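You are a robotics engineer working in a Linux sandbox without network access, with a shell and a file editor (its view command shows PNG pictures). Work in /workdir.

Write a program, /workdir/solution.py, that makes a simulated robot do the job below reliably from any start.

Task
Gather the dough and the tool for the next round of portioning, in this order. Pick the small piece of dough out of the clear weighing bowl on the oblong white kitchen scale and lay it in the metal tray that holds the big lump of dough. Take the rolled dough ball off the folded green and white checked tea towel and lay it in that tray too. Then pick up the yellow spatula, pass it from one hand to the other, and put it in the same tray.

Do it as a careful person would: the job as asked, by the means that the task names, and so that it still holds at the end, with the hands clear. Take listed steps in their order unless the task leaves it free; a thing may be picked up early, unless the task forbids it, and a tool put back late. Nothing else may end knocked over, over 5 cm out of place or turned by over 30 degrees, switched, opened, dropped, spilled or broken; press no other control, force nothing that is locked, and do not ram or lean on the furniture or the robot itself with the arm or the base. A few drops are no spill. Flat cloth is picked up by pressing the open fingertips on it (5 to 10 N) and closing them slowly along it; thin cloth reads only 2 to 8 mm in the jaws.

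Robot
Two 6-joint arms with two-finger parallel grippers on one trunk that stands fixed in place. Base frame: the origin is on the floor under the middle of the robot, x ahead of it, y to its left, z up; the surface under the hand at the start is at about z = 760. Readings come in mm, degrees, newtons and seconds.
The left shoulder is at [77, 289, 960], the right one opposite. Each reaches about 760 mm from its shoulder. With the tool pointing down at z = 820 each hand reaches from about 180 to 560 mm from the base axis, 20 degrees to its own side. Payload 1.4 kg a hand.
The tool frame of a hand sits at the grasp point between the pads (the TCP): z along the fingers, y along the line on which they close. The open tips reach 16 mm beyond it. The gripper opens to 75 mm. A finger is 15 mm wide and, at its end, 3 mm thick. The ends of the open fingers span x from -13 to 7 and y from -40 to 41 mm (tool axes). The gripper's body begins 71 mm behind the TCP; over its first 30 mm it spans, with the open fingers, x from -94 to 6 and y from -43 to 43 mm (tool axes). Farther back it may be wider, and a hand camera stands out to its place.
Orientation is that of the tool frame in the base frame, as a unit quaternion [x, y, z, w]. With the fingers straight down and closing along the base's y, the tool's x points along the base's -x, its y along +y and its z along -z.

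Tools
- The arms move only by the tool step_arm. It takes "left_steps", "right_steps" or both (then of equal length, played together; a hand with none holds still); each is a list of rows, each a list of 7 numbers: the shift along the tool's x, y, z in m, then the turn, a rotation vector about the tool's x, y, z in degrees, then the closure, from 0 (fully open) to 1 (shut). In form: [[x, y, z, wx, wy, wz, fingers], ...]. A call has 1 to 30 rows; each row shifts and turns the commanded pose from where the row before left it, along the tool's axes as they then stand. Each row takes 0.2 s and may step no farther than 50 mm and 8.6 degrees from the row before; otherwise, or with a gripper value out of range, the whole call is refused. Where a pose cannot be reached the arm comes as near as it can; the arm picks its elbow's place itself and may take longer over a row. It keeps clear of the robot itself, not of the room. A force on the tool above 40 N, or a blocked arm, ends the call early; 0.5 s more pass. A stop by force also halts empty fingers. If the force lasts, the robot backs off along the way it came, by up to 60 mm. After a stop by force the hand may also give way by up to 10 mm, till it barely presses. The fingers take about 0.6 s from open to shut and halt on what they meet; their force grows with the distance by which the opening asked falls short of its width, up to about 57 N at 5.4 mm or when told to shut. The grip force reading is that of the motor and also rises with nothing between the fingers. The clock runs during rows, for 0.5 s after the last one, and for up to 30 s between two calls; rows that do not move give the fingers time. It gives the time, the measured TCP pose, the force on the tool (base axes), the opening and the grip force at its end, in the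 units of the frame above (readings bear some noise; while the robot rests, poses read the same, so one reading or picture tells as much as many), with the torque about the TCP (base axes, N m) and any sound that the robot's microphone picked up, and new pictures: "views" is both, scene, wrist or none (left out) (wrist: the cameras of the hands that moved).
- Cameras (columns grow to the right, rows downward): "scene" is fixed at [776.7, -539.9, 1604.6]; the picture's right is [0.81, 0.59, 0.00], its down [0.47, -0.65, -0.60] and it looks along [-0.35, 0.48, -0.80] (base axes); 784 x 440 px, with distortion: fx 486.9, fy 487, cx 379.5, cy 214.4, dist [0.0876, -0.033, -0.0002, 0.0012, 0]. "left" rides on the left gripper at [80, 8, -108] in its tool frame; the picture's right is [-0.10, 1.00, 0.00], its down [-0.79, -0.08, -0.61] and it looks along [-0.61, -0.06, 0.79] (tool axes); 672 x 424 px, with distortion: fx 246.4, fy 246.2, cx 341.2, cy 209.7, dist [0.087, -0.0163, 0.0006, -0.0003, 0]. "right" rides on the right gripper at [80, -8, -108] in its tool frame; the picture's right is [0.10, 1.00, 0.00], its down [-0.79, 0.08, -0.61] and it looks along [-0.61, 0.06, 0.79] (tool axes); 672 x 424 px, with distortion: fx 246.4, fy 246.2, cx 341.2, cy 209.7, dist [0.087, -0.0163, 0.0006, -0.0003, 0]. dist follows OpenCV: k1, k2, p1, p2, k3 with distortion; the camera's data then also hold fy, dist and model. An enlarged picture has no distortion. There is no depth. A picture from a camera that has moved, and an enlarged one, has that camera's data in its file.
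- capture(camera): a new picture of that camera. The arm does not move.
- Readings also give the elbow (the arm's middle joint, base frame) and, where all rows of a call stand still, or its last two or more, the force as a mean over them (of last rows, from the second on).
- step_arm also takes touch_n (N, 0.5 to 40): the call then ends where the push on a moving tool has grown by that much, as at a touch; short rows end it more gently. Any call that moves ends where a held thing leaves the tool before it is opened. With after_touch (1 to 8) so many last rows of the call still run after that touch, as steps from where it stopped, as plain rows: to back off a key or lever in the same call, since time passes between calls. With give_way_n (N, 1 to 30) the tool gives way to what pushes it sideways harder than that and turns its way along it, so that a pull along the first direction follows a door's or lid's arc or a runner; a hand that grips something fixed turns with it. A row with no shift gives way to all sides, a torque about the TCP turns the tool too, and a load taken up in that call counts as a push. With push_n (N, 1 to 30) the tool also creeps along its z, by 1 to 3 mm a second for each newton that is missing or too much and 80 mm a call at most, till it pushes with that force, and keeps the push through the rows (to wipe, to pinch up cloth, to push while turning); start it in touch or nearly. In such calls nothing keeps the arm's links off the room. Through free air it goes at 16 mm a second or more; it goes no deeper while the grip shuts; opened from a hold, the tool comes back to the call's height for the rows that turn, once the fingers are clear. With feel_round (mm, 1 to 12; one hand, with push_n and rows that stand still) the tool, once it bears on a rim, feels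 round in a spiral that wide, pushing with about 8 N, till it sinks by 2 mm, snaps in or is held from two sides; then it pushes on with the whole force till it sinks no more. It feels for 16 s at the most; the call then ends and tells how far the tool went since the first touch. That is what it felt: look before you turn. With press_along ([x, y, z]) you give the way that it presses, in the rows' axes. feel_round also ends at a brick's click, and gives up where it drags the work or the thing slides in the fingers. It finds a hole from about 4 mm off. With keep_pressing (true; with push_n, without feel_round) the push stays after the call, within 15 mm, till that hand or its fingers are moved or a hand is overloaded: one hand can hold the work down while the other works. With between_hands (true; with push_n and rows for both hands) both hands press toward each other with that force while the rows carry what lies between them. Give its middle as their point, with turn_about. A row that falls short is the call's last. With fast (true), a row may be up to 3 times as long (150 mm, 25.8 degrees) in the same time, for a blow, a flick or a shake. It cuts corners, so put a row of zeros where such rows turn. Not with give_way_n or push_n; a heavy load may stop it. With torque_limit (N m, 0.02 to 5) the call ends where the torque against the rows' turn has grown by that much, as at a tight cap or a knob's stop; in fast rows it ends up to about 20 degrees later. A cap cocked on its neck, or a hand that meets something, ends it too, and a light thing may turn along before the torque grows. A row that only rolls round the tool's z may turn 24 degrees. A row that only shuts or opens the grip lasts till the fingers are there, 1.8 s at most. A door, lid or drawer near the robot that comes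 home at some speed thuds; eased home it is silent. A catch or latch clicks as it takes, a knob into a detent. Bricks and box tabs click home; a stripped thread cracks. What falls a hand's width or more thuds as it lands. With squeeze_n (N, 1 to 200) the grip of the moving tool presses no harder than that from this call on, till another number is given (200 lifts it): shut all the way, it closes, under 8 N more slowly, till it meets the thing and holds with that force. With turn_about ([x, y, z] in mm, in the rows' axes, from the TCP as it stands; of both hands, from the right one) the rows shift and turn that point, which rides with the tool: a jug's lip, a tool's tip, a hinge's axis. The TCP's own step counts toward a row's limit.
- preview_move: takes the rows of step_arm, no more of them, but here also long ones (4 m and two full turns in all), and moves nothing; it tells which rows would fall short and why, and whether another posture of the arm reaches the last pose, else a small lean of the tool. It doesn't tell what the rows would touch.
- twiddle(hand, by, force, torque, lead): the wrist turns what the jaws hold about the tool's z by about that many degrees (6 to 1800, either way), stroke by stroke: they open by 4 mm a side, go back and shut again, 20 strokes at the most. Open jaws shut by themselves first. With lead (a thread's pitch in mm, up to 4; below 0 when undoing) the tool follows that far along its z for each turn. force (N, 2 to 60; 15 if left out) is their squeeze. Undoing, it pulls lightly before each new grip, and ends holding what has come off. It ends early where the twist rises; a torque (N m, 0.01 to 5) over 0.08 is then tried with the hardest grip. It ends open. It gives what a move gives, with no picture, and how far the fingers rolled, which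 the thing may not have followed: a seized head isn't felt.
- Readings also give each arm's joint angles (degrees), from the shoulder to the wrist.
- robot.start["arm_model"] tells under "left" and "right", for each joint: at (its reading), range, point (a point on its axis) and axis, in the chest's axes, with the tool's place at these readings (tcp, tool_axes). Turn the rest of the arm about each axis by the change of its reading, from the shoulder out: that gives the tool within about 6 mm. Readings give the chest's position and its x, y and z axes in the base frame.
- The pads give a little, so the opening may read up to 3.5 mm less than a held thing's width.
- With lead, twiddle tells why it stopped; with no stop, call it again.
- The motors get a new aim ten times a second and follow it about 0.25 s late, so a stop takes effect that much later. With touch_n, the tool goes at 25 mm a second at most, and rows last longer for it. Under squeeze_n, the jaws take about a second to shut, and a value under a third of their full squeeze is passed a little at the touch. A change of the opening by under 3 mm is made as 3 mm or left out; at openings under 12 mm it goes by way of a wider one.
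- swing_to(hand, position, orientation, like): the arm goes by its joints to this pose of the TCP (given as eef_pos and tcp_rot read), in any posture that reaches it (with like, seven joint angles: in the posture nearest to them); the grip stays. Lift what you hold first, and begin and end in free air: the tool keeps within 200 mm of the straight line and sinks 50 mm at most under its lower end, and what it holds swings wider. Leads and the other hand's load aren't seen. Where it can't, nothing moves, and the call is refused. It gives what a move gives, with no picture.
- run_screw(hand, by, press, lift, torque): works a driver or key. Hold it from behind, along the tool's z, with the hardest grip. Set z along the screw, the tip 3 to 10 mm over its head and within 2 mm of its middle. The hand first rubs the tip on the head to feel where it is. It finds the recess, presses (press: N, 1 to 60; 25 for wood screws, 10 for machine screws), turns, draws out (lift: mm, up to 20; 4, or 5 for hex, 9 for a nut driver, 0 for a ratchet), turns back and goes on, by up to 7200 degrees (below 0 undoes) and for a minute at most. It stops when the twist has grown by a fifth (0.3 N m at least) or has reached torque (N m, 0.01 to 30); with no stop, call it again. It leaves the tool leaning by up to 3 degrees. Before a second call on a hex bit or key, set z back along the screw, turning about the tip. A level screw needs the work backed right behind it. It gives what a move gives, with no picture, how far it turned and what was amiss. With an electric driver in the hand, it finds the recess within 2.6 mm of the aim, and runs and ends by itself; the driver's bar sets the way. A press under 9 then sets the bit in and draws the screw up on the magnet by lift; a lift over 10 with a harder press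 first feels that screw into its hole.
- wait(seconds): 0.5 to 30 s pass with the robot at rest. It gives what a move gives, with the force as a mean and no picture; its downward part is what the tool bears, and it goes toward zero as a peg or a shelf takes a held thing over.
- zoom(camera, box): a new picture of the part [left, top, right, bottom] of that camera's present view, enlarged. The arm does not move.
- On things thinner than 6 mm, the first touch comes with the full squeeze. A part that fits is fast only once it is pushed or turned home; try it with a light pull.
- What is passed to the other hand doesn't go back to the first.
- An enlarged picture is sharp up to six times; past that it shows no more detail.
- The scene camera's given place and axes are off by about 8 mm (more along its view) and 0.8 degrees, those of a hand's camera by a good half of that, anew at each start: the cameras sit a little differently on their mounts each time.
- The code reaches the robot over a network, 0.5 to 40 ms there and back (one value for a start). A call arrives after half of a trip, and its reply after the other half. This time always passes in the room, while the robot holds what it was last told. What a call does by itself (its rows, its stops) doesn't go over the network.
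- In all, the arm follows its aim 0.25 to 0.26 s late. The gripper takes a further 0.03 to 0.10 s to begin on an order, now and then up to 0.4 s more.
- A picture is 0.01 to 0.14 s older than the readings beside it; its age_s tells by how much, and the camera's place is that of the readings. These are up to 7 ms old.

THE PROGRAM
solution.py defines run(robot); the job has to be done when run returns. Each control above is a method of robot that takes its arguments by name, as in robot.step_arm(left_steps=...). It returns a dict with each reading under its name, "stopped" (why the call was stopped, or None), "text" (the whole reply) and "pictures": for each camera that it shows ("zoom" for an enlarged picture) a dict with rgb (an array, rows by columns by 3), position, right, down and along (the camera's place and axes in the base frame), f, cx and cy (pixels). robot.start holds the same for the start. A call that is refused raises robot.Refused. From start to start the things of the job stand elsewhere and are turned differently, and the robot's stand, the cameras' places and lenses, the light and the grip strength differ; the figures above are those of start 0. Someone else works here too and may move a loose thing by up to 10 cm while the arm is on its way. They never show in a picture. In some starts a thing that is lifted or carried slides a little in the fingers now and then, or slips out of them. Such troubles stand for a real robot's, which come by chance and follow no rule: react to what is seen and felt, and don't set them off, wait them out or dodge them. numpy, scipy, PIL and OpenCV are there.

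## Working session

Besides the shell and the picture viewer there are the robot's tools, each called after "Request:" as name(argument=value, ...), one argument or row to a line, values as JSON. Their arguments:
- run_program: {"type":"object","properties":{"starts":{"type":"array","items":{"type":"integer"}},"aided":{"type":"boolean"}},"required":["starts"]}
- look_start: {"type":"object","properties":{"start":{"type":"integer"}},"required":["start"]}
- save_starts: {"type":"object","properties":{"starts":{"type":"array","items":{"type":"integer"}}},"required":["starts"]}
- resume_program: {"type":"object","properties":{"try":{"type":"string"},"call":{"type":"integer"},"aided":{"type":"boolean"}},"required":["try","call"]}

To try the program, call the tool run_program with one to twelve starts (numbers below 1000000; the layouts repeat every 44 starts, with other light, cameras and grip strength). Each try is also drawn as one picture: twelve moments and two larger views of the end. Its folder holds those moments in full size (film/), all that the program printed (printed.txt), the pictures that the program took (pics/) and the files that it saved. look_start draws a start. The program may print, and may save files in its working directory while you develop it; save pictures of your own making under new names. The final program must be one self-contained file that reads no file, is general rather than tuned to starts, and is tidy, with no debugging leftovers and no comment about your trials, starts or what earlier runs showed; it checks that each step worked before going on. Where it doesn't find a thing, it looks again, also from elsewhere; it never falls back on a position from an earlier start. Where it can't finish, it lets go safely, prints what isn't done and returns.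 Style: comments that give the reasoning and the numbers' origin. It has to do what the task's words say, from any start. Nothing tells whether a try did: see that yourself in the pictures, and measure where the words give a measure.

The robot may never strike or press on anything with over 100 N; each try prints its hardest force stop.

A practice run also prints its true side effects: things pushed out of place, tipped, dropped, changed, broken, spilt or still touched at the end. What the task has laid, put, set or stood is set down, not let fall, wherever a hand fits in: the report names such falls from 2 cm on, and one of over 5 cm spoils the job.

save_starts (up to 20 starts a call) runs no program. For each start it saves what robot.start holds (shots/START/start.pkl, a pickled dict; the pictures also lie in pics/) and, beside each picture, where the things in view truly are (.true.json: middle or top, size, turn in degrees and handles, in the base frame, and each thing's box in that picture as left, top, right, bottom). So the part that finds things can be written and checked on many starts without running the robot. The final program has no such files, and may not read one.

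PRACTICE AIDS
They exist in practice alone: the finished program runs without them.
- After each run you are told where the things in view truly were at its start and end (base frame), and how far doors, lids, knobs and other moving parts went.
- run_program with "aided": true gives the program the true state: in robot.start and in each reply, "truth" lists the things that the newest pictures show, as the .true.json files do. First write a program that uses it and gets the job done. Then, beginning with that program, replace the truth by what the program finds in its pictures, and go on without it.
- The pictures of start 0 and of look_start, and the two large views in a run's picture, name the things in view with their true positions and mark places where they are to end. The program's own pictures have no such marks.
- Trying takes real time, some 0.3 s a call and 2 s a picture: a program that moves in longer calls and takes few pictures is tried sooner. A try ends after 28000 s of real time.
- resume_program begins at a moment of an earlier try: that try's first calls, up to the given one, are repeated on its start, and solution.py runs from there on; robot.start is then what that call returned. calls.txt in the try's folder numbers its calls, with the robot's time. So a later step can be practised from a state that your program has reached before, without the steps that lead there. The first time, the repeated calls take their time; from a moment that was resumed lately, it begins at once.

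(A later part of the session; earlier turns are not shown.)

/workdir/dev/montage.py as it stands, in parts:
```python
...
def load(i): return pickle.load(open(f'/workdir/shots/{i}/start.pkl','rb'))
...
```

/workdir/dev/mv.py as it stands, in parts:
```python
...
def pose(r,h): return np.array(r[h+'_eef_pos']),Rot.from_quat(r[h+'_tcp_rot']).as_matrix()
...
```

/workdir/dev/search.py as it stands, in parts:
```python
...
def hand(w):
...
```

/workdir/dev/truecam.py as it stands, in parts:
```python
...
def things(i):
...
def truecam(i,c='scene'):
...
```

View /workdir/dev/m1.png

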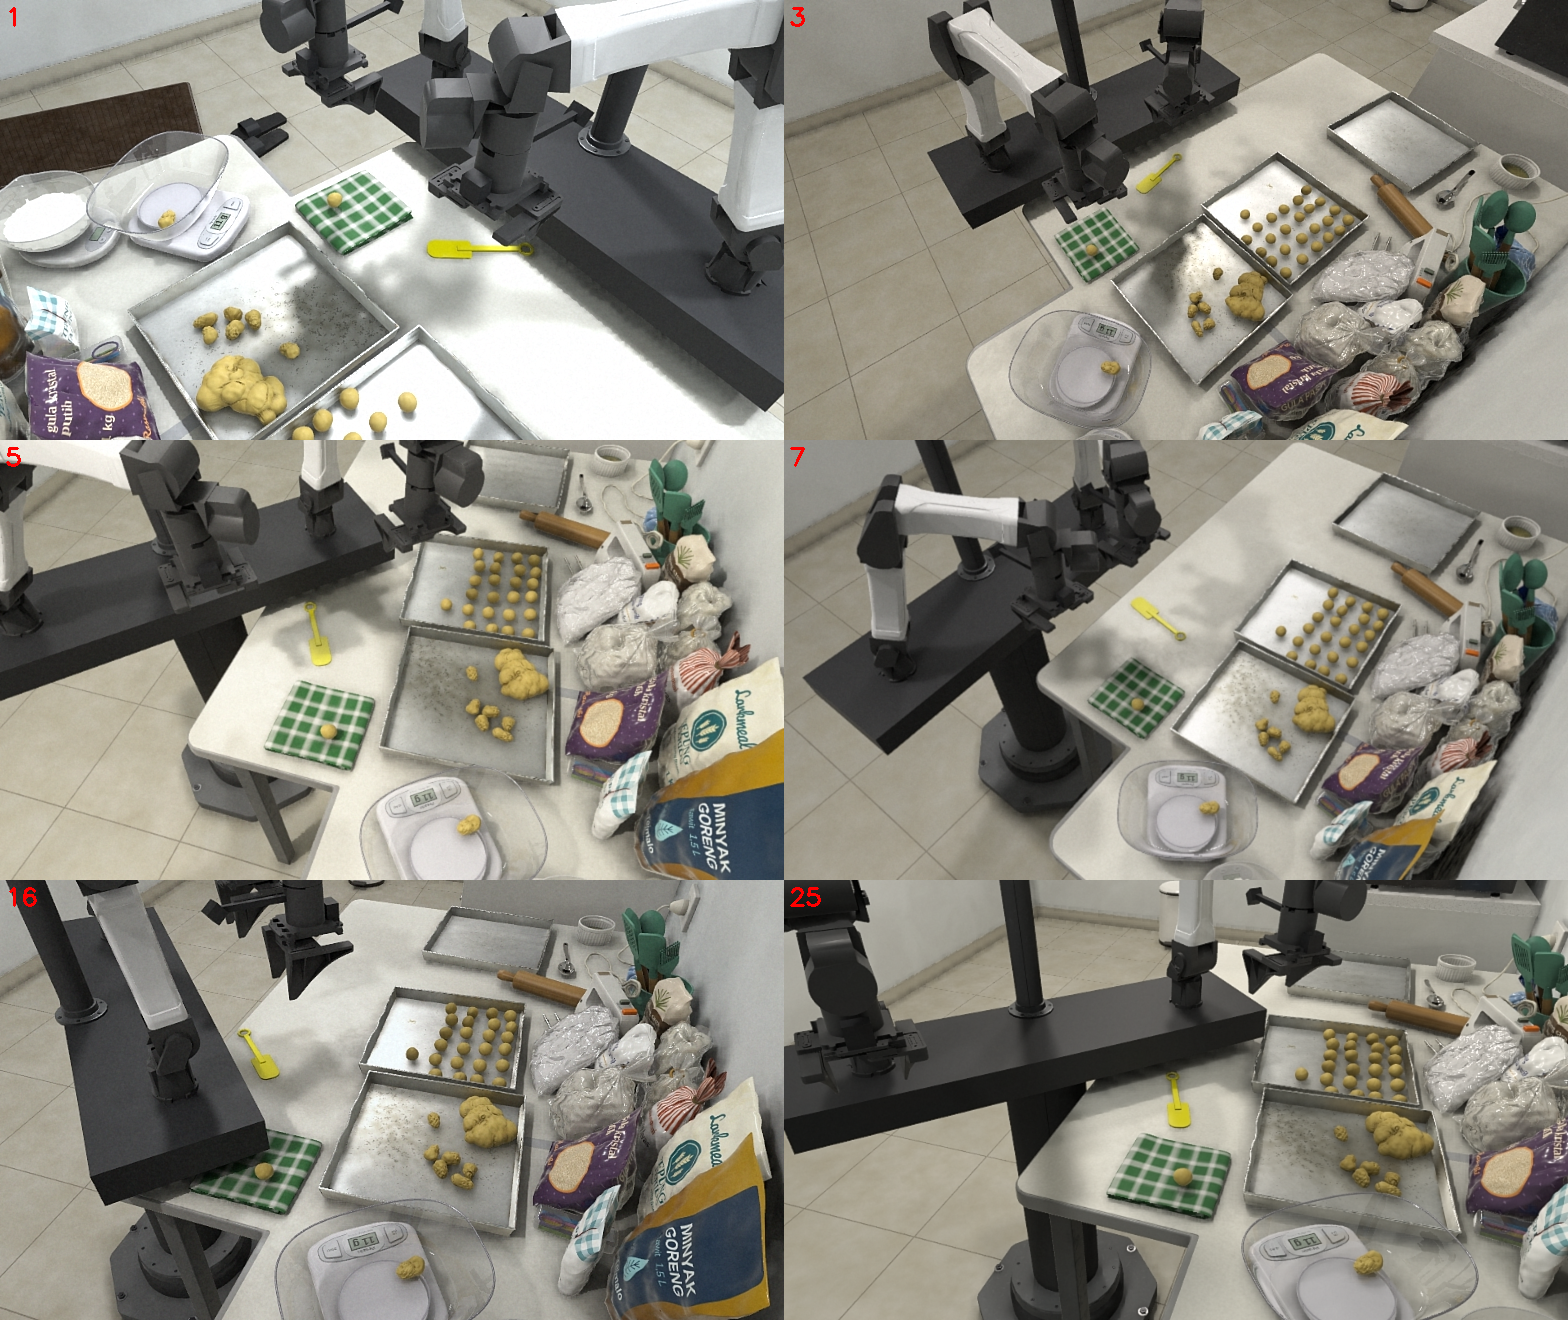

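View /workdir/dev/m2.png

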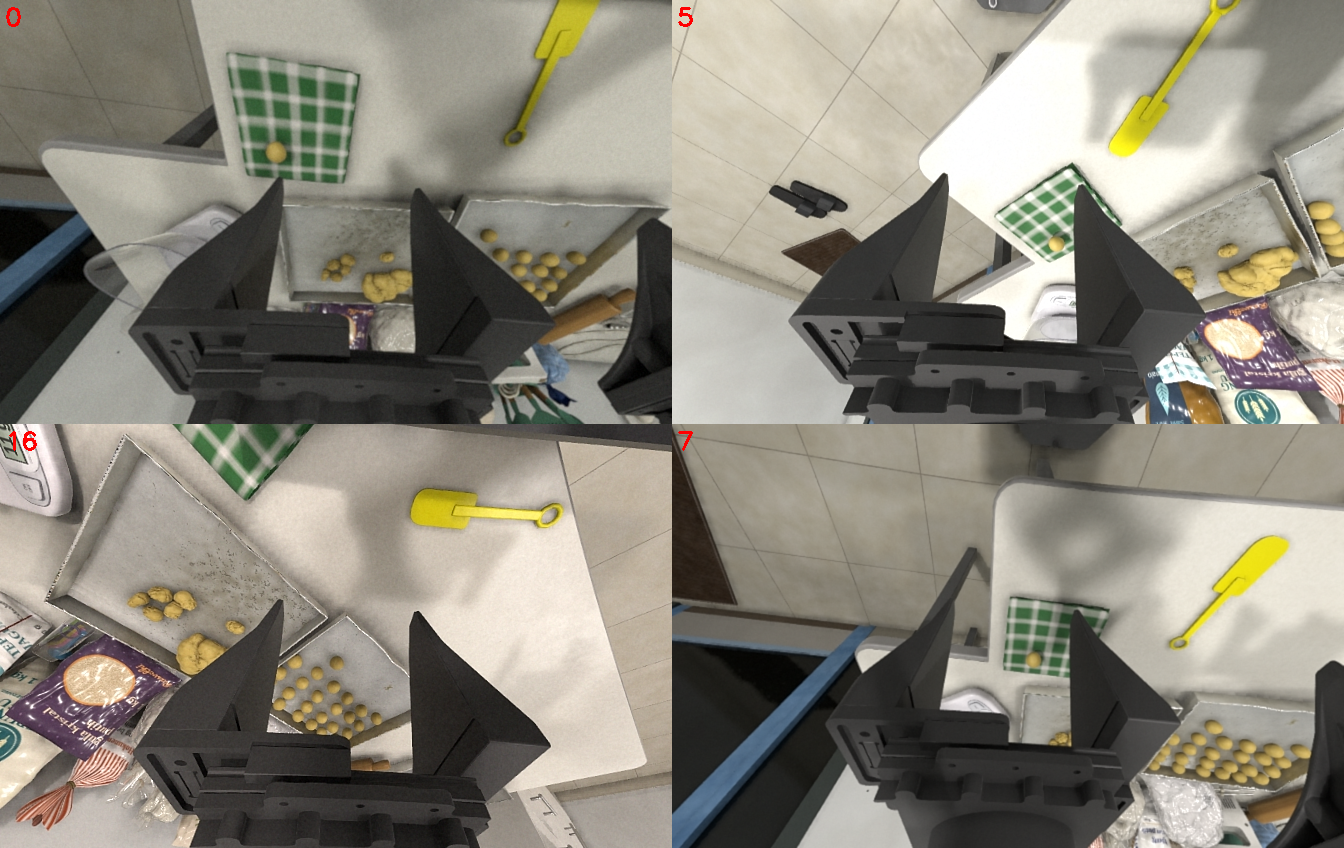

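```bash
cd /workdir; mkdir -p src; cat > src/a_base.py <<'E'
"""Gather the dough and the spatula in the work tray.

Lengths are in mm and angles in degrees, in the base frame unless said otherwise. A pose is a
pair (position, rotation matrix); where noted, both may be stacks of many poses.
"""
import itertools

import cv2
import numpy as np
from scipy import ndimage
from scipy.optimize import least_squares
from scipy.spatial.transform import Rotation

TABLE = 760.0
SIDE = {"left": 1.0, "right": -1.0}
OTHER = {"left": "right", "right": "left"}
X, Y, Z = np.eye(3)
DOWN = np.diag([-1.0, 1.0, -1.0])


class Trouble(Exception):
    """A step did not work out; the message says how."""


# ---------------------------------------------------------------- geometry

def turn(axis, degrees):
    """Rotation matrix about an axis; a stack of them for an array of angles."""
    return Rotation.from_rotvec(np.multiply.outer(degrees, axis), degrees=True).as_matrix()


def inverse(rot):
    return np.swapaxes(rot, -1, -2)


def rotated(rot, vector):
    return np.einsum("...ij,...j->...i", rot, vector)


def placed(pose, points):
    """Points given in the frame of a pose (or of each of a stack), in the base frame."""
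    return pose[0][..., None, :] + points @ inverse(pose[1])


def chained(a, b):
    """The pose b, given in the frame of a, in the base frame."""
    return a[0] + rotated(a[1], b[0]), a[1] @ b[1]


def undone(pose):
    return -rotated(inverse(pose[1]), pose[0]), inverse(pose[1])


def unit(v):
    return v / np.linalg.norm(v, axis=-1, keepdims=True)


def combinations(*values):
    """One flat array for each argument, together running through all combinations."""
    return [a.ravel() for a in np.meshgrid(*values, indexing="ij")]


def sin(degrees):
    return np.sin(np.radians(degrees))


def cos(degrees):
    return np.cos(np.radians(degrees))


def atan2(y, x):
    return np.degrees(np.arctan2(y, x))


# ---------------------------------------------------------------- the arm's kinematics
# The lengths and ranges are those of robot.start["arm_model"]. The six joints are counted
# alike for both arms: azimuth, shoulder, elbow, and the wrist's pitch, yaw and roll.

UPPER_ARM, FOREARM, WRIST_LINK = 264.0, 252.24, 74.0
STRAIGHT = 13.76                       # the elbow's reading with the arm stretched out
TCP_FROM_WRIST = np.array([44.0, 0.0, 166.3])
# Some degrees inside the ranges. The elbow stays 13 degrees bent, which costs 3 mm of reach:
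# any straighter, and the few mm by which the command leads the tool are out of reach.
LOWEST = np.array([-140.0, -80.0, STRAIGHT + 13, -84.0, -82.0, -113.0])
HIGHEST = np.array([140.0, 110.0, 165.0, 84.0, 82.0, 113.0])


def arm_base(hand):
    return np.array([60.0, 300.0 * SIDE[hand], 960.0])


def joints_read(reply, hand):
    q = np.delete(reply[hand + "_joint angles"], 2)
    return (q - [0, 0, 0, 0, 90, 0]) * [-SIDE[hand], 1, 1, 1, SIDE[hand], SIDE[hand]]


def forward_kinematics(hand, q):
    azimuth, shoulder, elbow, bend, yaw, roll = np.moveaxis(q, -1, 0)
    forearm, pitch = shoulder + elbow - STRAIGHT, shoulder + elbow + bend - 180
    out = 20 + UPPER_ARM * sin(shoulder) + FOREARM * sin(forearm) - WRIST_LINK * sin(pitch)
    up = UPPER_ARM * cos(shoulder) + FOREARM * cos(forearm) - WRIST_LINK * cos(pitch)
    wrist = arm_base(hand) + np.stack([out * cos(azimuth), out * sin(azimuth), up], -1)
    rot = turn(Z, azimuth) @ turn(Y, pitch) @ turn(X, yaw) @ turn(Z, roll) @ DOWN
    return wrist + rot @ TCP_FROM_WRIST, rot


def inverse_kinematics(hand, pose):
    """Elbow-up joints for a pose or a stack; beyond reach the elbow comes out straight."""
    x, y, z = np.moveaxis(pose[0] - pose[1] @ TCP_FROM_WRIST - arm_base(hand), -1, 0)
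    azimuth = atan2(y, x)
    rot = turn(Z, -azimuth) @ pose[1] @ DOWN
    pitch = atan2(rot[..., 0, 2], rot[..., 2, 2])
    yaw = atan2(-rot[..., 1, 2], np.hypot(rot[..., 1, 0], rot[..., 1, 1]))
    roll = atan2(rot[..., 1, 0], rot[..., 1, 1])
    out, up = np.hypot(x, y) - 20 + WRIST_LINK * sin(pitch), z + WRIST_LINK * cos(pitch)
    cosine = (out ** 2 + up ** 2 - UPPER_ARM ** 2 - FOREARM ** 2) / (2 * UPPER_ARM * FOREARM)
    knee = np.degrees(np.arccos(np.clip(cosine, -1, 1)))
    shoulder = atan2(out, up) - atan2(FOREARM * sin(knee), UPPER_ARM + FOREARM * cos(knee))
    elbow = knee + STRAIGHT
    return np.stack([azimuth, shoulder, elbow, pitch - shoulder - elbow + 180, yaw, roll], -1)


def spare_travel(q):
    """How far the joint nearest to its limit still is from it; below 0 is out of range."""
    return np.minimum(q - LOWEST, HIGHEST - q).min(-1)


def gravity_torques(q):
    """N m on shoulder, elbow and wrist pitch, for links of 1.3 and 0.9 kg and a 1.5 kg hand."""
    wrist = -1.55 * sin(q[..., 1] + q[..., 2] + q[..., 3] - 180)
    elbow = wrist + 4.85 * sin(q[..., 1] + q[..., 2] - STRAIGHT)
    none = 0 * wrist
    return np.stack([none, elbow + 7.9 * sin(q[..., 1]), elbow, wrist, none, none], -1)


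def pointing(hand, place, tilt=0.0, lean=0.0, roll=0.0):
    """Fingers down at a place, then tilted away from the arm's base, leant aside and rolled."""
    x, y, _ = np.moveaxis(place - arm_base(hand), -1, 0)
    return turn(Z, atan2(y, x)) @ turn(Y, -tilt) @ turn(X, lean) @ turn(Z, roll) @ DOWN


# ---------------------------------------------------------------- the hand's shape
# In the tool frame, from the description of the gripper and from pictures of it.

OPEN = 75.0
TIP = 16.0


def block(x, y, z):
    """Points at most 7 mm apart on the faces of a box, given by its three spans."""
    axes = [np.linspace(a, b, int(np.ceil(abs(b - a) / 7)) + 1) for a, b in (x, y, z)]
    points = np.column_stack(combinations(*axes))
    return points[(points[:, :, None] == np.array([x, y, z])).any((1, 2))]


def finger(opening, sign):
    """A finger is a wedge: its edge on the camera's side is straight, the other slants."""
    slices = []
    for z in (TIP, 12, *range(7, -69, -6)):
        back = np.interp(z, [-52, -37, TIP], [-92, -50, -4])
        thickness = np.interp(z, [-55, -10, TIP], [26, 9, 3])
        slices.append(block((back, 6.5), (opening / 2, opening / 2 + thickness), (z, z)))
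    return np.vstack(slices) * [1, sign, 1]


PALM = block((-94, 6), (-43, 43), (-88, -68))
MOTOR = block((-73, -15), (-29, 29), (-180, -88))
STALK = block((-15, 75), (-10, 10), (-125, -115))
CAMERA = block((72, 100), (-21, 21), (-134, -104))


def hand_parts(opening):
    return [finger(opening, 1), finger(opening, -1), PALM, MOTOR, STALK, CAMERA]

E
cat > src/b_view.py <<'E'

# ---------------------------------------------------------------- pictures

def white_of(rgb):
    """The camera's colour cast, from the bright, nearly grey pixels of table, floor and trays."""
    pixels = rgb.reshape(-1, 3).astype(np.float32)
    high, low = pixels.max(1), pixels.min(1)
    grey = pixels[(high > 80) & (high < 245) & (high - low < 0.22 * high)]
    return np.median(grey / grey.mean(1, keepdims=True), 0) if len(grey) else np.ones(3, "f")


def camera_pose(picture):
    axes = np.column_stack([picture["right"], picture["down"], picture["along"]])
    return np.array(picture["position"], float), Rotation.from_matrix(axes).as_matrix()


class View:
    """A picture sorted by colour, with the pose of its camera."""

    def __init__(self, picture, white):
        self.pose = camera_pose(picture)
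        self.f = picture["f"]
        self.lens = np.array([[self.f, 0, picture["cx"]],
                              [0, picture.get("fy") or self.f, picture["cy"]], [0, 0, 1]])
        self.distortion = np.array(picture.get("dist", np.zeros(5)), float)
        rgb = cv2.GaussianBlur(picture["rgb"] / (255 * white), (0, 0), 0.7).astype(np.float32)
        self.grey = rgb.mean(2)
        self.hue, self.saturation, value = cv2.split(cv2.cvtColor(rgb, cv2.COLOR_RGB2HSV))
        # Hue and saturation after white balance: dough 41-48 and 0.3-0.55, the spatula 55-60
        # and over 0.6, the towel's checks 120-135 and 0.4. Wood is redder than 35.
        lit = value > 0.13
        warm = lit & (self.hue > 33) & (self.hue < 70)
        plastic = warm & (self.hue > 51) & (self.saturation > 0.58)
        self.yellow = warm & (self.saturation > 0.42) & ndimage.binary_dilation(
            ndimage.binary_opening(plastic), iterations=3)
        self.dough = ndimage.binary_opening(
            warm & (self.saturation > 0.25) & ~ndimage.binary_dilation(self.yellow, iterations=2))
        self.green = lit & (abs(self.hue - 125) < 22) & (self.saturation > 0.25)
        self.hidden = np.ones_like(lit)        # the picture's border and what the hands cover
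        self.hidden[2:-2, 2:-2] = False

    def rays(self, pixels):
        """Unit rays in the camera's frame through pixels (column, row)."""
        flat = cv2.undistortPoints(np.reshape(pixels, (-1, 1, 2)).astype(float),
                                   self.lens, self.distortion)[:, 0]
        return unit(np.column_stack([flat, np.ones(len(flat))]))

    def on_level(self, rays, z):
        """Where rays meet the level z. Those that never do end far away."""
        rays = rays @ self.pose[1].T
        return self.pose[0] + rays * ((z - self.pose[0][2]) / np.minimum(rays[..., 2:], -0.01))

    def pixels(self, points):
        """Where points show. Those behind the camera come out far off the picture."""
        local = (points - self.pose[0]) @ self.pose[1]
        flat = local[..., :2] / np.maximum(local[..., 2:], 0.3 * abs(local[..., :2]).sum(
            -1, keepdims=True) + 1e-6)
        r2 = np.minimum((flat ** 2).sum(-1, keepdims=True), 3.0)
        flat = flat * (1 + self.distortion[0] * r2 + self.distortion[1] * r2 ** 2)
        return flat * self.lens.diagonal()[:2] + self.lens[:2, 2]

    def sample(self, image, points, outside=0.0):
        """An image's values where points show."""
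        columns, rows = np.moveaxis(self.pixels(points), -1, 0)
        return ndimage.map_coordinates(image.astype(np.float32), [rows, columns], order=1,
                                       cval=outside)

    def shows(self, points):
        return self.sample(self.hidden, points, outside=1.0) < 0.5

    def hide(self, points):
        """Mark what a convex part of the robot covers."""
        if ((points - self.pose[0]) @ self.pose[1][:, 2]).min() > 5:
            mask = self.hidden.view(np.uint8)
            cv2.fillConvexPoly(mask, cv2.convexHull(self.pixels(points).astype(np.int32)), 1)


class Blob:
    """A patch of dough colour: its middle as a ray, its radius as an angle, and its shape."""

    def __init__(self, view, rows, columns):
        rays = view.rays(np.column_stack([columns, rows]))
        weight = rays[:, 2] ** 3                 # a pixel's solid angle, times f squared
        self.ray = unit(weight @ rays)
        self.radius = np.sqrt(weight.sum() / np.pi) / view.f
        off = rays - np.outer(rays @ self.ray, self.ray)
        spread, axes = np.linalg.eigh((off.T * weight) @ off / weight.sum())
        short, long = 2 * np.sqrt(spread[1:])    # an ellipse's half axes
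        self.slimness = long / short
        self.fullness = self.radius ** 2 / (short * long)
        self.long_axis = axes[:, 2] * long
        self.cut = view.hidden[rows, columns].any()
        self.hue = np.median(view.hue[rows, columns])
        self.saturation = np.median(view.saturation[rows, columns])

    def size(self, view, z):
        """The radius in mm that it has if it lies at the level z."""
        return self.radius * np.linalg.norm(view.on_level(self.ray, z) - view.pose[0])


def dough_blobs(view):
    labels, _ = ndimage.label(ndimage.binary_fill_holes(view.dough))
    blobs = [Blob(view, *where) for where in ndimage.value_indices(labels, ignore_value=0).values()
             if len(where[0]) >= 30]
    return [b for b in blobs if 37 < b.hue < 54 and 0.27 < b.saturation < 0.68]

E
cat > dev/build.py <<'E'
import glob,sys
txt=''.join(open(f).read() for f in sorted(glob.glob('/workdir/src/*.py')))
open('/workdir/dev/core.py','w').write(txt)
if len(sys.argv)>1:
    open('/workdir/solution.py','w').write(txt+(open('/workdir/dev/wrap.py').read() if sys.argv[1]=='dev' else ''))
E
python dev/build.py; cat > dev/t_blob.py <<'E'
import sys; sys.path.insert(0,'/workdir/dev')
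from core import *
import pickle,json,time
from truecam import things,truecam
np.set_printoptions(precision=2,suppress=True,linewidth=190)
ims=[]
s=pickle.load(open('/workdir/shots/0/start.pkl','rb'))
for h in SIDE:
    q=joints_read(s,h);p=forward_kinematics(h,q);print(p[0],s[h+'_eef_pos'],inverse_kinematics(h,p)-q)
print(sum(map(len,hand_parts(50))))
for i in range(40):
    s=pickle.load(open(f'/workdir/shots/{i}/start.pkl','rb')); T=things(i)
    t=time.time()
    p=truecam(i); v=View(p,white_of(p['rgb'])); B=dough_blobs(v); t=time.time()-t
    out=[]
    for n in ('dough piece','dough ball'):
        if n not in T: out.append('none'); continue
        c=np.array(T[n]['centre']); b=min(B,key=lambda b:np.linalg.norm(v.on_level(b.ray,c[2])-c))
        out.append(np.r_[(v.on_level(b.ray,c[2])-c)[:2],b.size(v,c[2]),b.slimness,b.fullness,b.hue,b.saturation])
    big=sorted(B,key=lambda b:-b.size(v,785))[:3]
    print(i,len(B),*out,[(round(b.size(v,785)),round(float(b.hue)),round(float(b.saturation),2)) for b in big],round(t,2))
    im=p['rgb'].copy(); im[v.dough]=(255,0,255); im[v.yellow]=(255,0,0); im[v.green]=(0,255,255); ims.append(im[...,::-1])
k=[1,2,3,4,5,6]
cv2.imwrite('/workdir/dev/m1.png',np.vstack([np.hstack([ims[a],ims[b]]) for a,b in zip(k[::2],k[1::2])]))
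E
python dev/t_blob.py
```

```text
[316.86 105.49 979.56] [316.8, 105.7, 979.5] [ 0.  0. -0.  0.  0.  0.]
[ 297.07 -149.16  999.95] [297.2, -149.1, 1000.2] [ 0.  0.  0. -0.  0. -0.]
2596
0 26 [ 0.35 -0.08 15.04  1.61  1.03 44.69  0.47] [-1.52  0.24 13.77  1.2   1.01 46.44  0.45] [(49, 45, 0.48), (37, 45, 0.41), (25, 44, 0.47)] 0.29
1 13 [ 0.59 -0.7  13.13  1.54  1.03 45.15  0.45] [-0.2  -2.37 13.61  1.12  1.   47.53  0.45] [(48, 45, 0.47), (19, 45, 0.45), (18, 44, 0.47)] 0.3
2 26 [ 0.78 -0.62 14.87  1.59  1.02 45.35  0.47] [-1.09 -0.29 13.7   1.13  1.01 46.7   0.47] [(49, 45, 0.49), (47, 41, 0.61), (37, 45, 0.41)] 0.2
3 36 [-0.75 -0.07 14.76  1.65  1.04 44.43  0.46] [-1.08  0.4  13.88  1.1   1.01 47.12  0.43] [(49, 44, 0.48), (23, 44, 0.47), (15, 44, 0.46)] 0.26
4 34 [-0.27 -0.05 14.63  1.61  1.04 45.12  0.44] [-1.81 -0.44 13.31  1.08  1.01 48.14  0.43] [(49, 45, 0.47), (24, 45, 0.45), (15, 45, 0.44)] 0.19
5 21 [-0.5  -0.29 15.11  1.65  1.04 45.15  0.45] [-0.48  0.39 13.65  1.14  1.01 46.62  0.44] [(49, 45, 0.47), (43, 45, 0.42), (25, 45, 0.46)] 0.17
6 15 [ -2.35 -11.26   7.99   2.62   1.03  44.48   0.38] [-0.14 -1.45 13.47  1.11  1.   46.64  0.47] [(47, 45, 0.48), (19, 45, 0.48), (18, 44, 0.48)] 0.15
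7 28 [-0.03 -0.37 14.47  1.67  1.02 45.01  0.45] [-1.97  0.9  13.85  1.22  1.   46.64  0.45] [(49, 45, 0.48), (40, 41, 0.62), (29, 45, 0.41)] 0.16
8 14 [ 1.01  0.66 14.12  1.52  1.02 45.08  0.46] [ 0.38 -0.98 13.81  1.16  1.   47.07  0.46] [(48, 45, 0.48), (21, 45, 0.48), (19, 45, 0.48)] 0.24
9 33 [-1.11  0.24 15.    1.67  1.05 45.16  0.46] [-2.21  0.53 13.79  1.14  1.01 47.58  0.45] [(49, 45, 0.48), (24, 45, 0.46), (18, 45, 0.44)] 0.28
10 12 [ 0.37  0.45 14.38  1.5   1.03 45.22  0.47] [-0.02 -0.87 13.65  1.12  1.   47.26  0.47] [(49, 45, 0.49), (19, 45, 0.48), (18, 45, 0.48)] 0.23
11 14 [ 1.03  0.99 14.53  1.58  1.04 44.98  0.47] [ 0.05 -1.52 13.68  1.12  1.   46.89  0.46] [(49, 45, 0.49), (19, 45, 0.48), (18, 45, 0.47)] 0.24
12 19 [-0.03  0.37 14.87  1.63  1.04 45.05  0.47] [-0.98  0.91 13.76  1.11  1.02 46.4   0.47] [(49, 45, 0.48), (43, 44, 0.43), (28, 44, 0.44)] 0.16
13 24 [ 0.75  0.03 15.3   1.63  1.03 45.18  0.46] [-1.12 -0.37 13.67  1.13  1.01 46.63  0.47] [(48, 45, 0.47), (48, 42, 0.67), (42, 45, 0.44)] 0.26
14 34 [-0.35  0.34 14.76  1.62  1.05 45.03  0.44] [-2.24 -0.23 13.43  1.08  1.01 47.4   0.43] [(49, 45, 0.46), (24, 45, 0.44), (16, 52, 0.32)] 0.15
15 13 [-0.16 -1.19 12.87  1.42  1.01 44.82  0.48] [-0.21 -0.8  13.49  1.07  1.   46.27  0.49] [(48, 45, 0.49), (20, 44, 0.49), (18, 44, 0.49)] 0.17
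16 21 [ 0.91  0.3  15.34  1.62  1.02 44.77  0.48] [-0.36  2.15 14.45  1.16  1.02 46.2   0.48] [(60, 41, 0.67), (48, 45, 0.47), (42, 44, 0.44)] 0.15
17 13 [-1.79 -5.39 11.62  1.76  1.02 45.34  0.45] [-0.08 -1.51 13.58  1.07  1.   47.08  0.48] [(47, 45, 0.49), (19, 45, 0.47), (18, 45, 0.48)] 0.16
18 14 [-0.84  0.83 13.92  1.47  1.02 43.86  0.46] [-1.08  1.3  13.89  1.03  1.01 46.69  0.47] [(73, 44, 0.41), (56, 40, 0.68), (51, 44, 0.48)] 0.16
19 15 [ 0.74 -0.2  15.25  1.63  1.04 45.11  0.47] [-1.3   0.68 13.98  1.1   1.01 46.4   0.47] [(48, 45, 0.48), (41, 45, 0.45), (31, 44, 0.45)] 0.2
20 17 [ 1.75  0.96 14.53  1.53  1.01 44.49  0.48] [ 0.29 -1.29 13.67  1.08  1.   46.92  0.47] [(49, 44, 0.5), (21, 44, 0.48), (18, 44, 0.49)] 0.17
21 27 [-0.18 -0.33 14.93  1.64  1.04 45.14  0.47] [-1.75  0.56 13.52  1.13  1.01 46.96  0.46] [(48, 45, 0.48), (37, 45, 0.42), (23, 45, 0.47)] 0.19
22 12 [ 0.07 -0.31 13.9   1.51  1.04 45.19  0.47] [-0.32 -1.3  13.7   1.12  1.   47.36  0.47] [(48, 45, 0.49), (19, 45, 0.5), (19, 45, 0.49)] 0.2
23 13 [-0.23 -0.87 13.59  1.49  1.03 44.29  0.48] [-0.1  -0.89 13.51  1.14  1.   47.01  0.48] [(48, 45, 0.49), (20, 44, 0.47), (18, 44, 0.49)] 0.19
24 13 [ 0.95 -1.77 13.43  1.65  1.04 45.1   0.46] [ 0.41 -1.54 13.74  1.1   1.   47.57  0.46] [(49, 45, 0.49), (24, 45, 0.47), (18, 45, 0.48)] 0.19
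25 8 [ 0.69 -0.36 15.05  1.53  1.06 45.15  0.47] [-2.11  0.36 13.72  1.07  1.01 47.38  0.48] [(66, 44, 0.44), (49, 45, 0.48), (23, 45, 0.48)] 0.23
26 20 [ 3.19 -4.07 13.11  1.98  1.01 44.6   0.45] [ 1.16 -1.29 13.89  1.11  1.   46.99  0.46] [(48, 45, 0.5), (25, 45, 0.47), (23, 44, 0.47)] 0.21
27 13 [ 0.09 -0.49 15.2   1.58  1.03 44.88  0.48] [-0.15 -0.72 13.84  1.06  1.02 46.63  0.48] [(50, 40, 0.67), (49, 45, 0.47), (46, 45, 0.45)] 0.16
28 13 [ 0.64  1.42 14.63  1.53  1.03 44.84  0.48] [-0.41 -0.98 14.16  1.12  1.   47.68  0.47] [(49, 45, 0.49), (21, 45, 0.47), (19, 44, 0.49)] 0.16
29 21 [-0.1  -0.24 15.21  1.61  1.02 45.02  0.48] [-1.26  0.28 13.56  1.07  1.01 46.92  0.48] [(48, 45, 0.48), (44, 41, 0.63), (42, 45, 0.46)] 0.22
30 19 [ 2.29  0.57 14.84  1.6   1.01 45.2   0.48] [ 0.79 -0.84 14.14  1.09  1.   47.31  0.48] [(49, 45, 0.51), (25, 45, 0.49), (23, 45, 0.47)] 0.23
31 13 [ 1.14  1.72 14.29  1.53  1.03 45.49  0.46] [ 0.37 -0.87 13.64  1.08  1.   47.25  0.46] [(49, 45, 0.48), (19, 45, 0.47), (18, 45, 0.47)] 0.19
32 14 [ 1.57 -0.82 15.52  1.59  1.04 44.9   0.47] [-1.21 -0.6  13.77  1.06  1.01 46.57  0.47] [(48, 45, 0.49), (44, 45, 0.45), (31, 45, 0.46)] 0.27
33 34 [ 0.13  1.39 14.56  1.66  1.02 45.12  0.45] [-0.29  1.14 13.29  1.14  1.01 46.95  0.44] [(49, 45, 0.46), (40, 42, 0.6), (24, 45, 0.45)] 0.19
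34 13 [ 1.59 -0.31 15.07  1.57  1.02 45.03  0.47] [ 0.44  2.36 14.51  1.02  1.   47.11  0.47] [(55, 40, 0.59), (48, 44, 0.43), (48, 45, 0.48)] 0.26
35 13 [ 0.56 -1.1  13.64  1.56  1.04 44.82  0.47] [ 0.24 -1.85 13.86  1.09  1.   46.97  0.48] [(48, 45, 0.49), (23, 45, 0.48), (22, 45, 0.48)] 0.16
36 12 [ 0.74  1.03 14.71  1.52  1.01 44.37  0.47] [-0.88 -0.66 13.98  1.05  1.   46.78  0.46] [(63, 39, 0.59), (47, 44, 0.47), (46, 44, 0.43)] 0.17
37 35 [-0.92 -0.02 14.88  1.68  1.04 44.92  0.44] [-1.85  0.13 13.7   1.07  1.01 47.72  0.43] [(49, 45, 0.47), (23, 44, 0.45), (16, 52, 0.34)] 0.15
38 17 [ 0.77 -0.03 15.32  1.6   1.02 44.91  0.47] [-0.58 -0.58 13.62  1.05  1.01 46.91  0.48] [(48, 45, 0.47), (43, 40, 0.6), (43, 45, 0.45)] 0.18
39 18 [ 0.71 -0.33 13.84  1.47  1.02 44.62  0.46] [-2.73  0.04 14.76  1.15  1.   46.91  0.44] [(54, 37, 0.62), (47, 45, 0.47), (20, 45, 0.47)] 0.15
```

View /workdir/dev/m1.png

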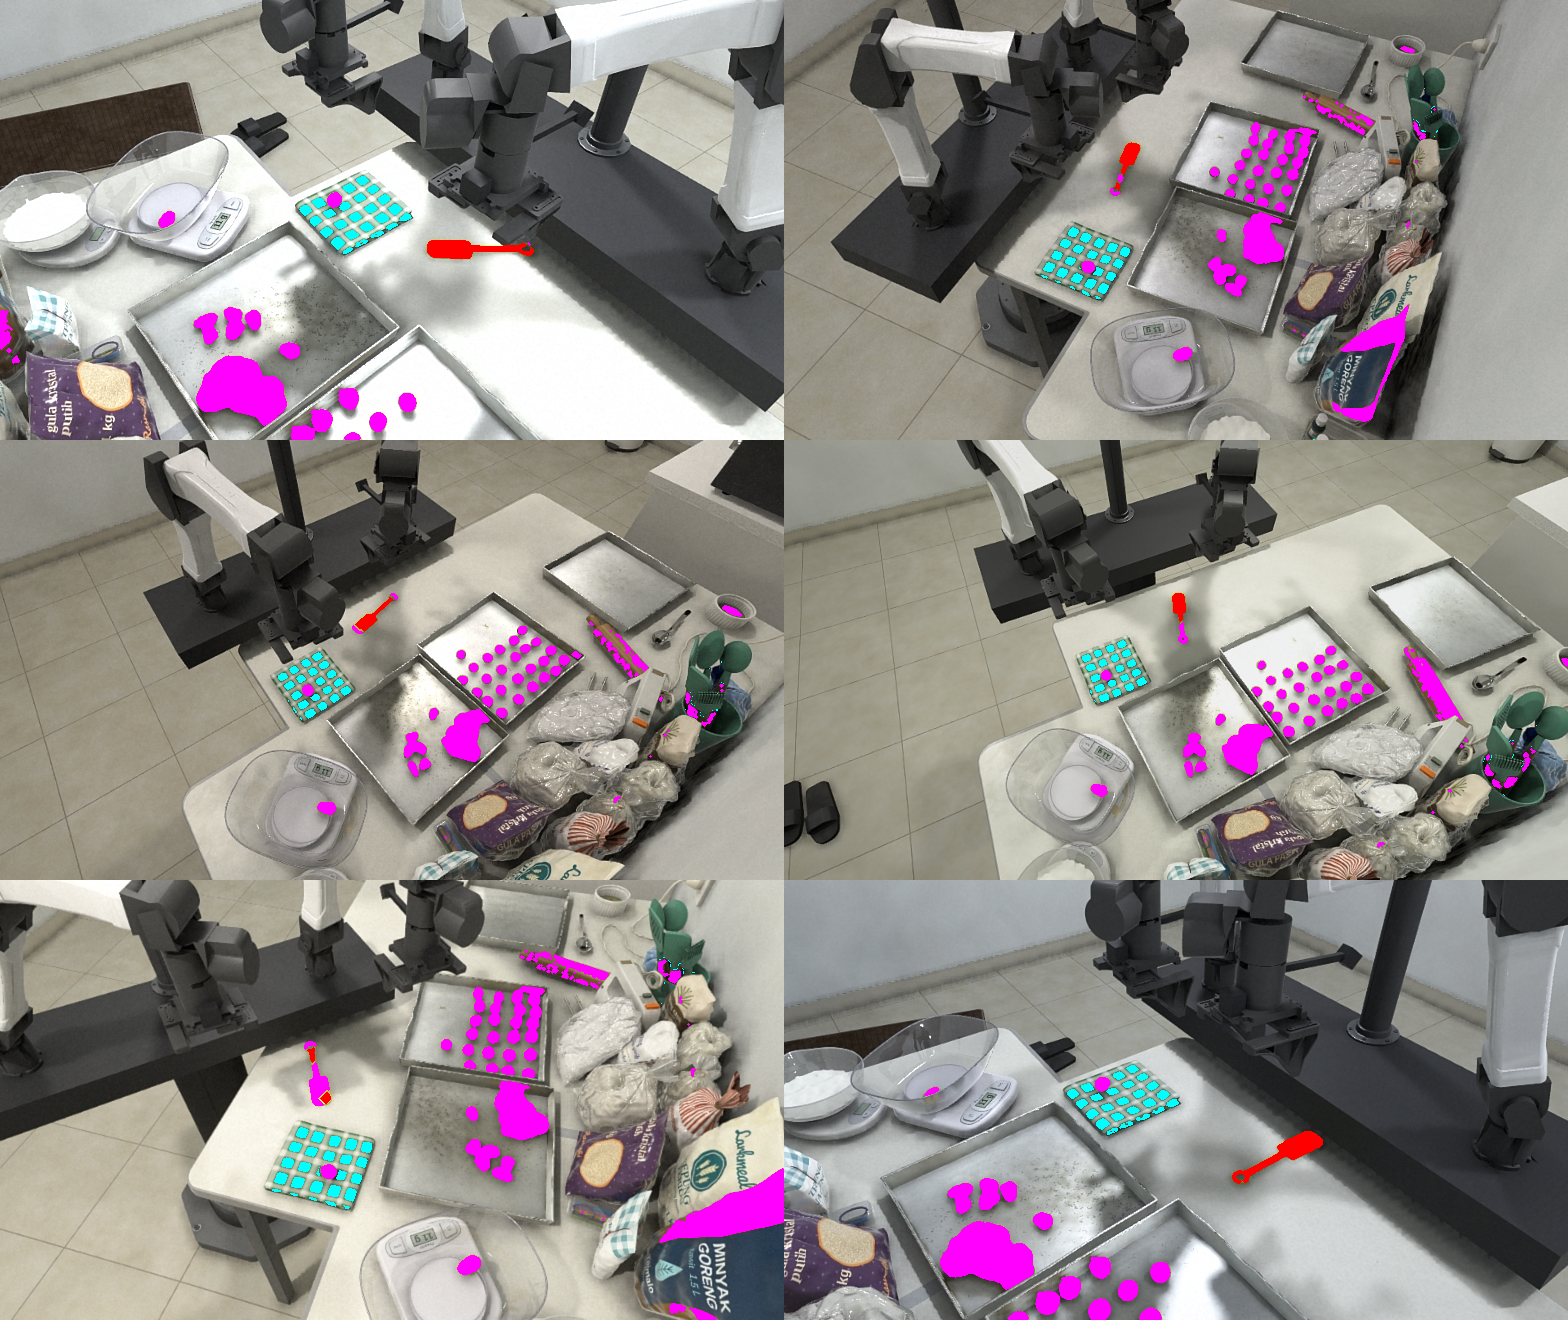

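```bash
cd /workdir; cat > dev/t_hist.py <<'E'
import sys; sys.path.insert(0,'/workdir/dev')
from core import *
import pickle,json
np.set_printoptions(precision=0,suppress=True,linewidth=190)
H={'spatula':0,'dough':0}
hb=np.arange(34,68,2); sb=np.arange(0.2,1.01,0.05)
for i in range(40):
    s=pickle.load(open(f'/workdir/shots/{i}/start.pkl','rb'))
    for c in ('scene','left','right'):
        p=s['pictures'][c]; v=View(p,white_of(p['rgb']))
        core=ndimage.binary_erosion((v.saturation>0.25)&(v.hue>30)&(v.hue<75),iterations=1)
        for t in json.load(open(f'shots/{i}/pics/000_{c}.true.json'))['things']:
            n=t['name'].split()[0]
            if 'box' not in t or n not in H: continue
            b=t['box']; sl=np.s_[max(0,b[1]):b[3],max(0,b[0]):b[2]]; m=core[sl]
            if m.sum()>10: H[n]=H[n]+np.histogram2d(v.saturation[sl][m],v.hue[sl][m],[sb,hb])[0]/m.sum()
for n in H: print(n); print('   ',hb[:-1]); print(np.c_[sb[:-1]*100,H[n]/H[n].sum()*1e4].astype(int))
E
python dev/t_hist.py
```

```text
spatula
    [34 36 38 40 42 44 46 48 50 52 54 56 58 60 62 64]
[[  20    0    0    0    0    0    0    0    0    0    0    0    0    0    0    0    0]
 [  25    0    0    0    0    0    0    0    0    0    0    0    0    0    0    0    0]
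 [  30    0    0    0    0    0    0    0    0    0    0    2    4    2    0    0    0]
 [  35    0    0    0    0    0    0    0    0    0    0    7   44   17    0    1    0]
 [  40    0    0    0    0    0    0    0    0    0    1   18  184   33    1    2    0]
 [  44    0    0    0    0    0    0    0    0    0    1   31  396   66    9    0    0]
 [  49    0    0    0    0    0    0    0    0    0    0   33  544   93    2    0    0]
 [  54    0    0    0    0    0    0    0    0    0    0   18  576   96    1    0    0]
 [  59    0    0    0    0    0    0    0    0    0    0   13  674   86    0    0    0]
 [  64    0    0    0    0    0    0    0    0    0    0    9  697  101    0    0    0]
 [  70    0    0    0    0    0    0    0    0    0    0    4  903  123    1    0    0]
 [  74    0    0    0    0    0    0    0    0    0    0    1 1034  184    0    0    0]
 [  79    0    0    0    0    0    0    0    0    0    0    1 1165  280    2    0    0]
 [  84    0    0    0    0    0    0    0    0    0    0    0  970  412    1    0    0]
 [  89    0    0    0    0    0    0    0    0    0    0    0  551  318    0    0    0]
 [  94    0    0    0    0    0    0    0    0    0    0    0  147  106    0    0    0]]
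dough
    [34 36 38 40 42 44 46 48 50 52 54 56 58 60 62 64]
[[  20    0    0    0    0    0    0    0    0    0    0    0    0    0    0    0    0]
 [  25    0    0    2   26   43    6    0    0    0    0    0    0    0    0    0    0]
 [  30    0    0    0   35  162   81    4    0    0    1    1    1    1    0    0    0]
 [  35    0    0    0   12  205  597   51   20   17   18   16    8    1    0    0    0]
 [  40    0    0    0   11  318 1504  170   54   37   21    9    3    0    0    0    0]
 [  44    0    0    0   11  439 3401  491   64   11    1    0    0    0    0    0    0]
 [  49    0    0    0    6  371 1351  230   18    0    0    0    0    0    0    0    0]
 [  54    0    0    0    1   65   61    1    0    0    0    0    0    0    0    0    0]
 [  59    0    0    0    1    6    3    0    0    0    0    0    0    0    0    0    0]
 [  64    0    0    0    0    0    0    0    0    0    0    0    0    0    0    0    0]
 [  70    0    0    0    0    0    0    0    0    0    0    0    0    0    0    0    0]
 [  74    0    0    0    0    0    0    0    0    0    0    0    0    0    0    0    0]
 [  79    0    0    0    0    0    0    0    0    0    0    0    0    0    0    0    0]
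 [  84    0    0    0    0    0    0    0    0    0    0    0    0    0    0    0    0]
 [  89    0    0    0    0    0    0    0    0    0    0    0    0    0    0    0    0]
 [  94    0    0    0    0    0    0    0    0    0    0    0    0    0    0    0    0]]
```

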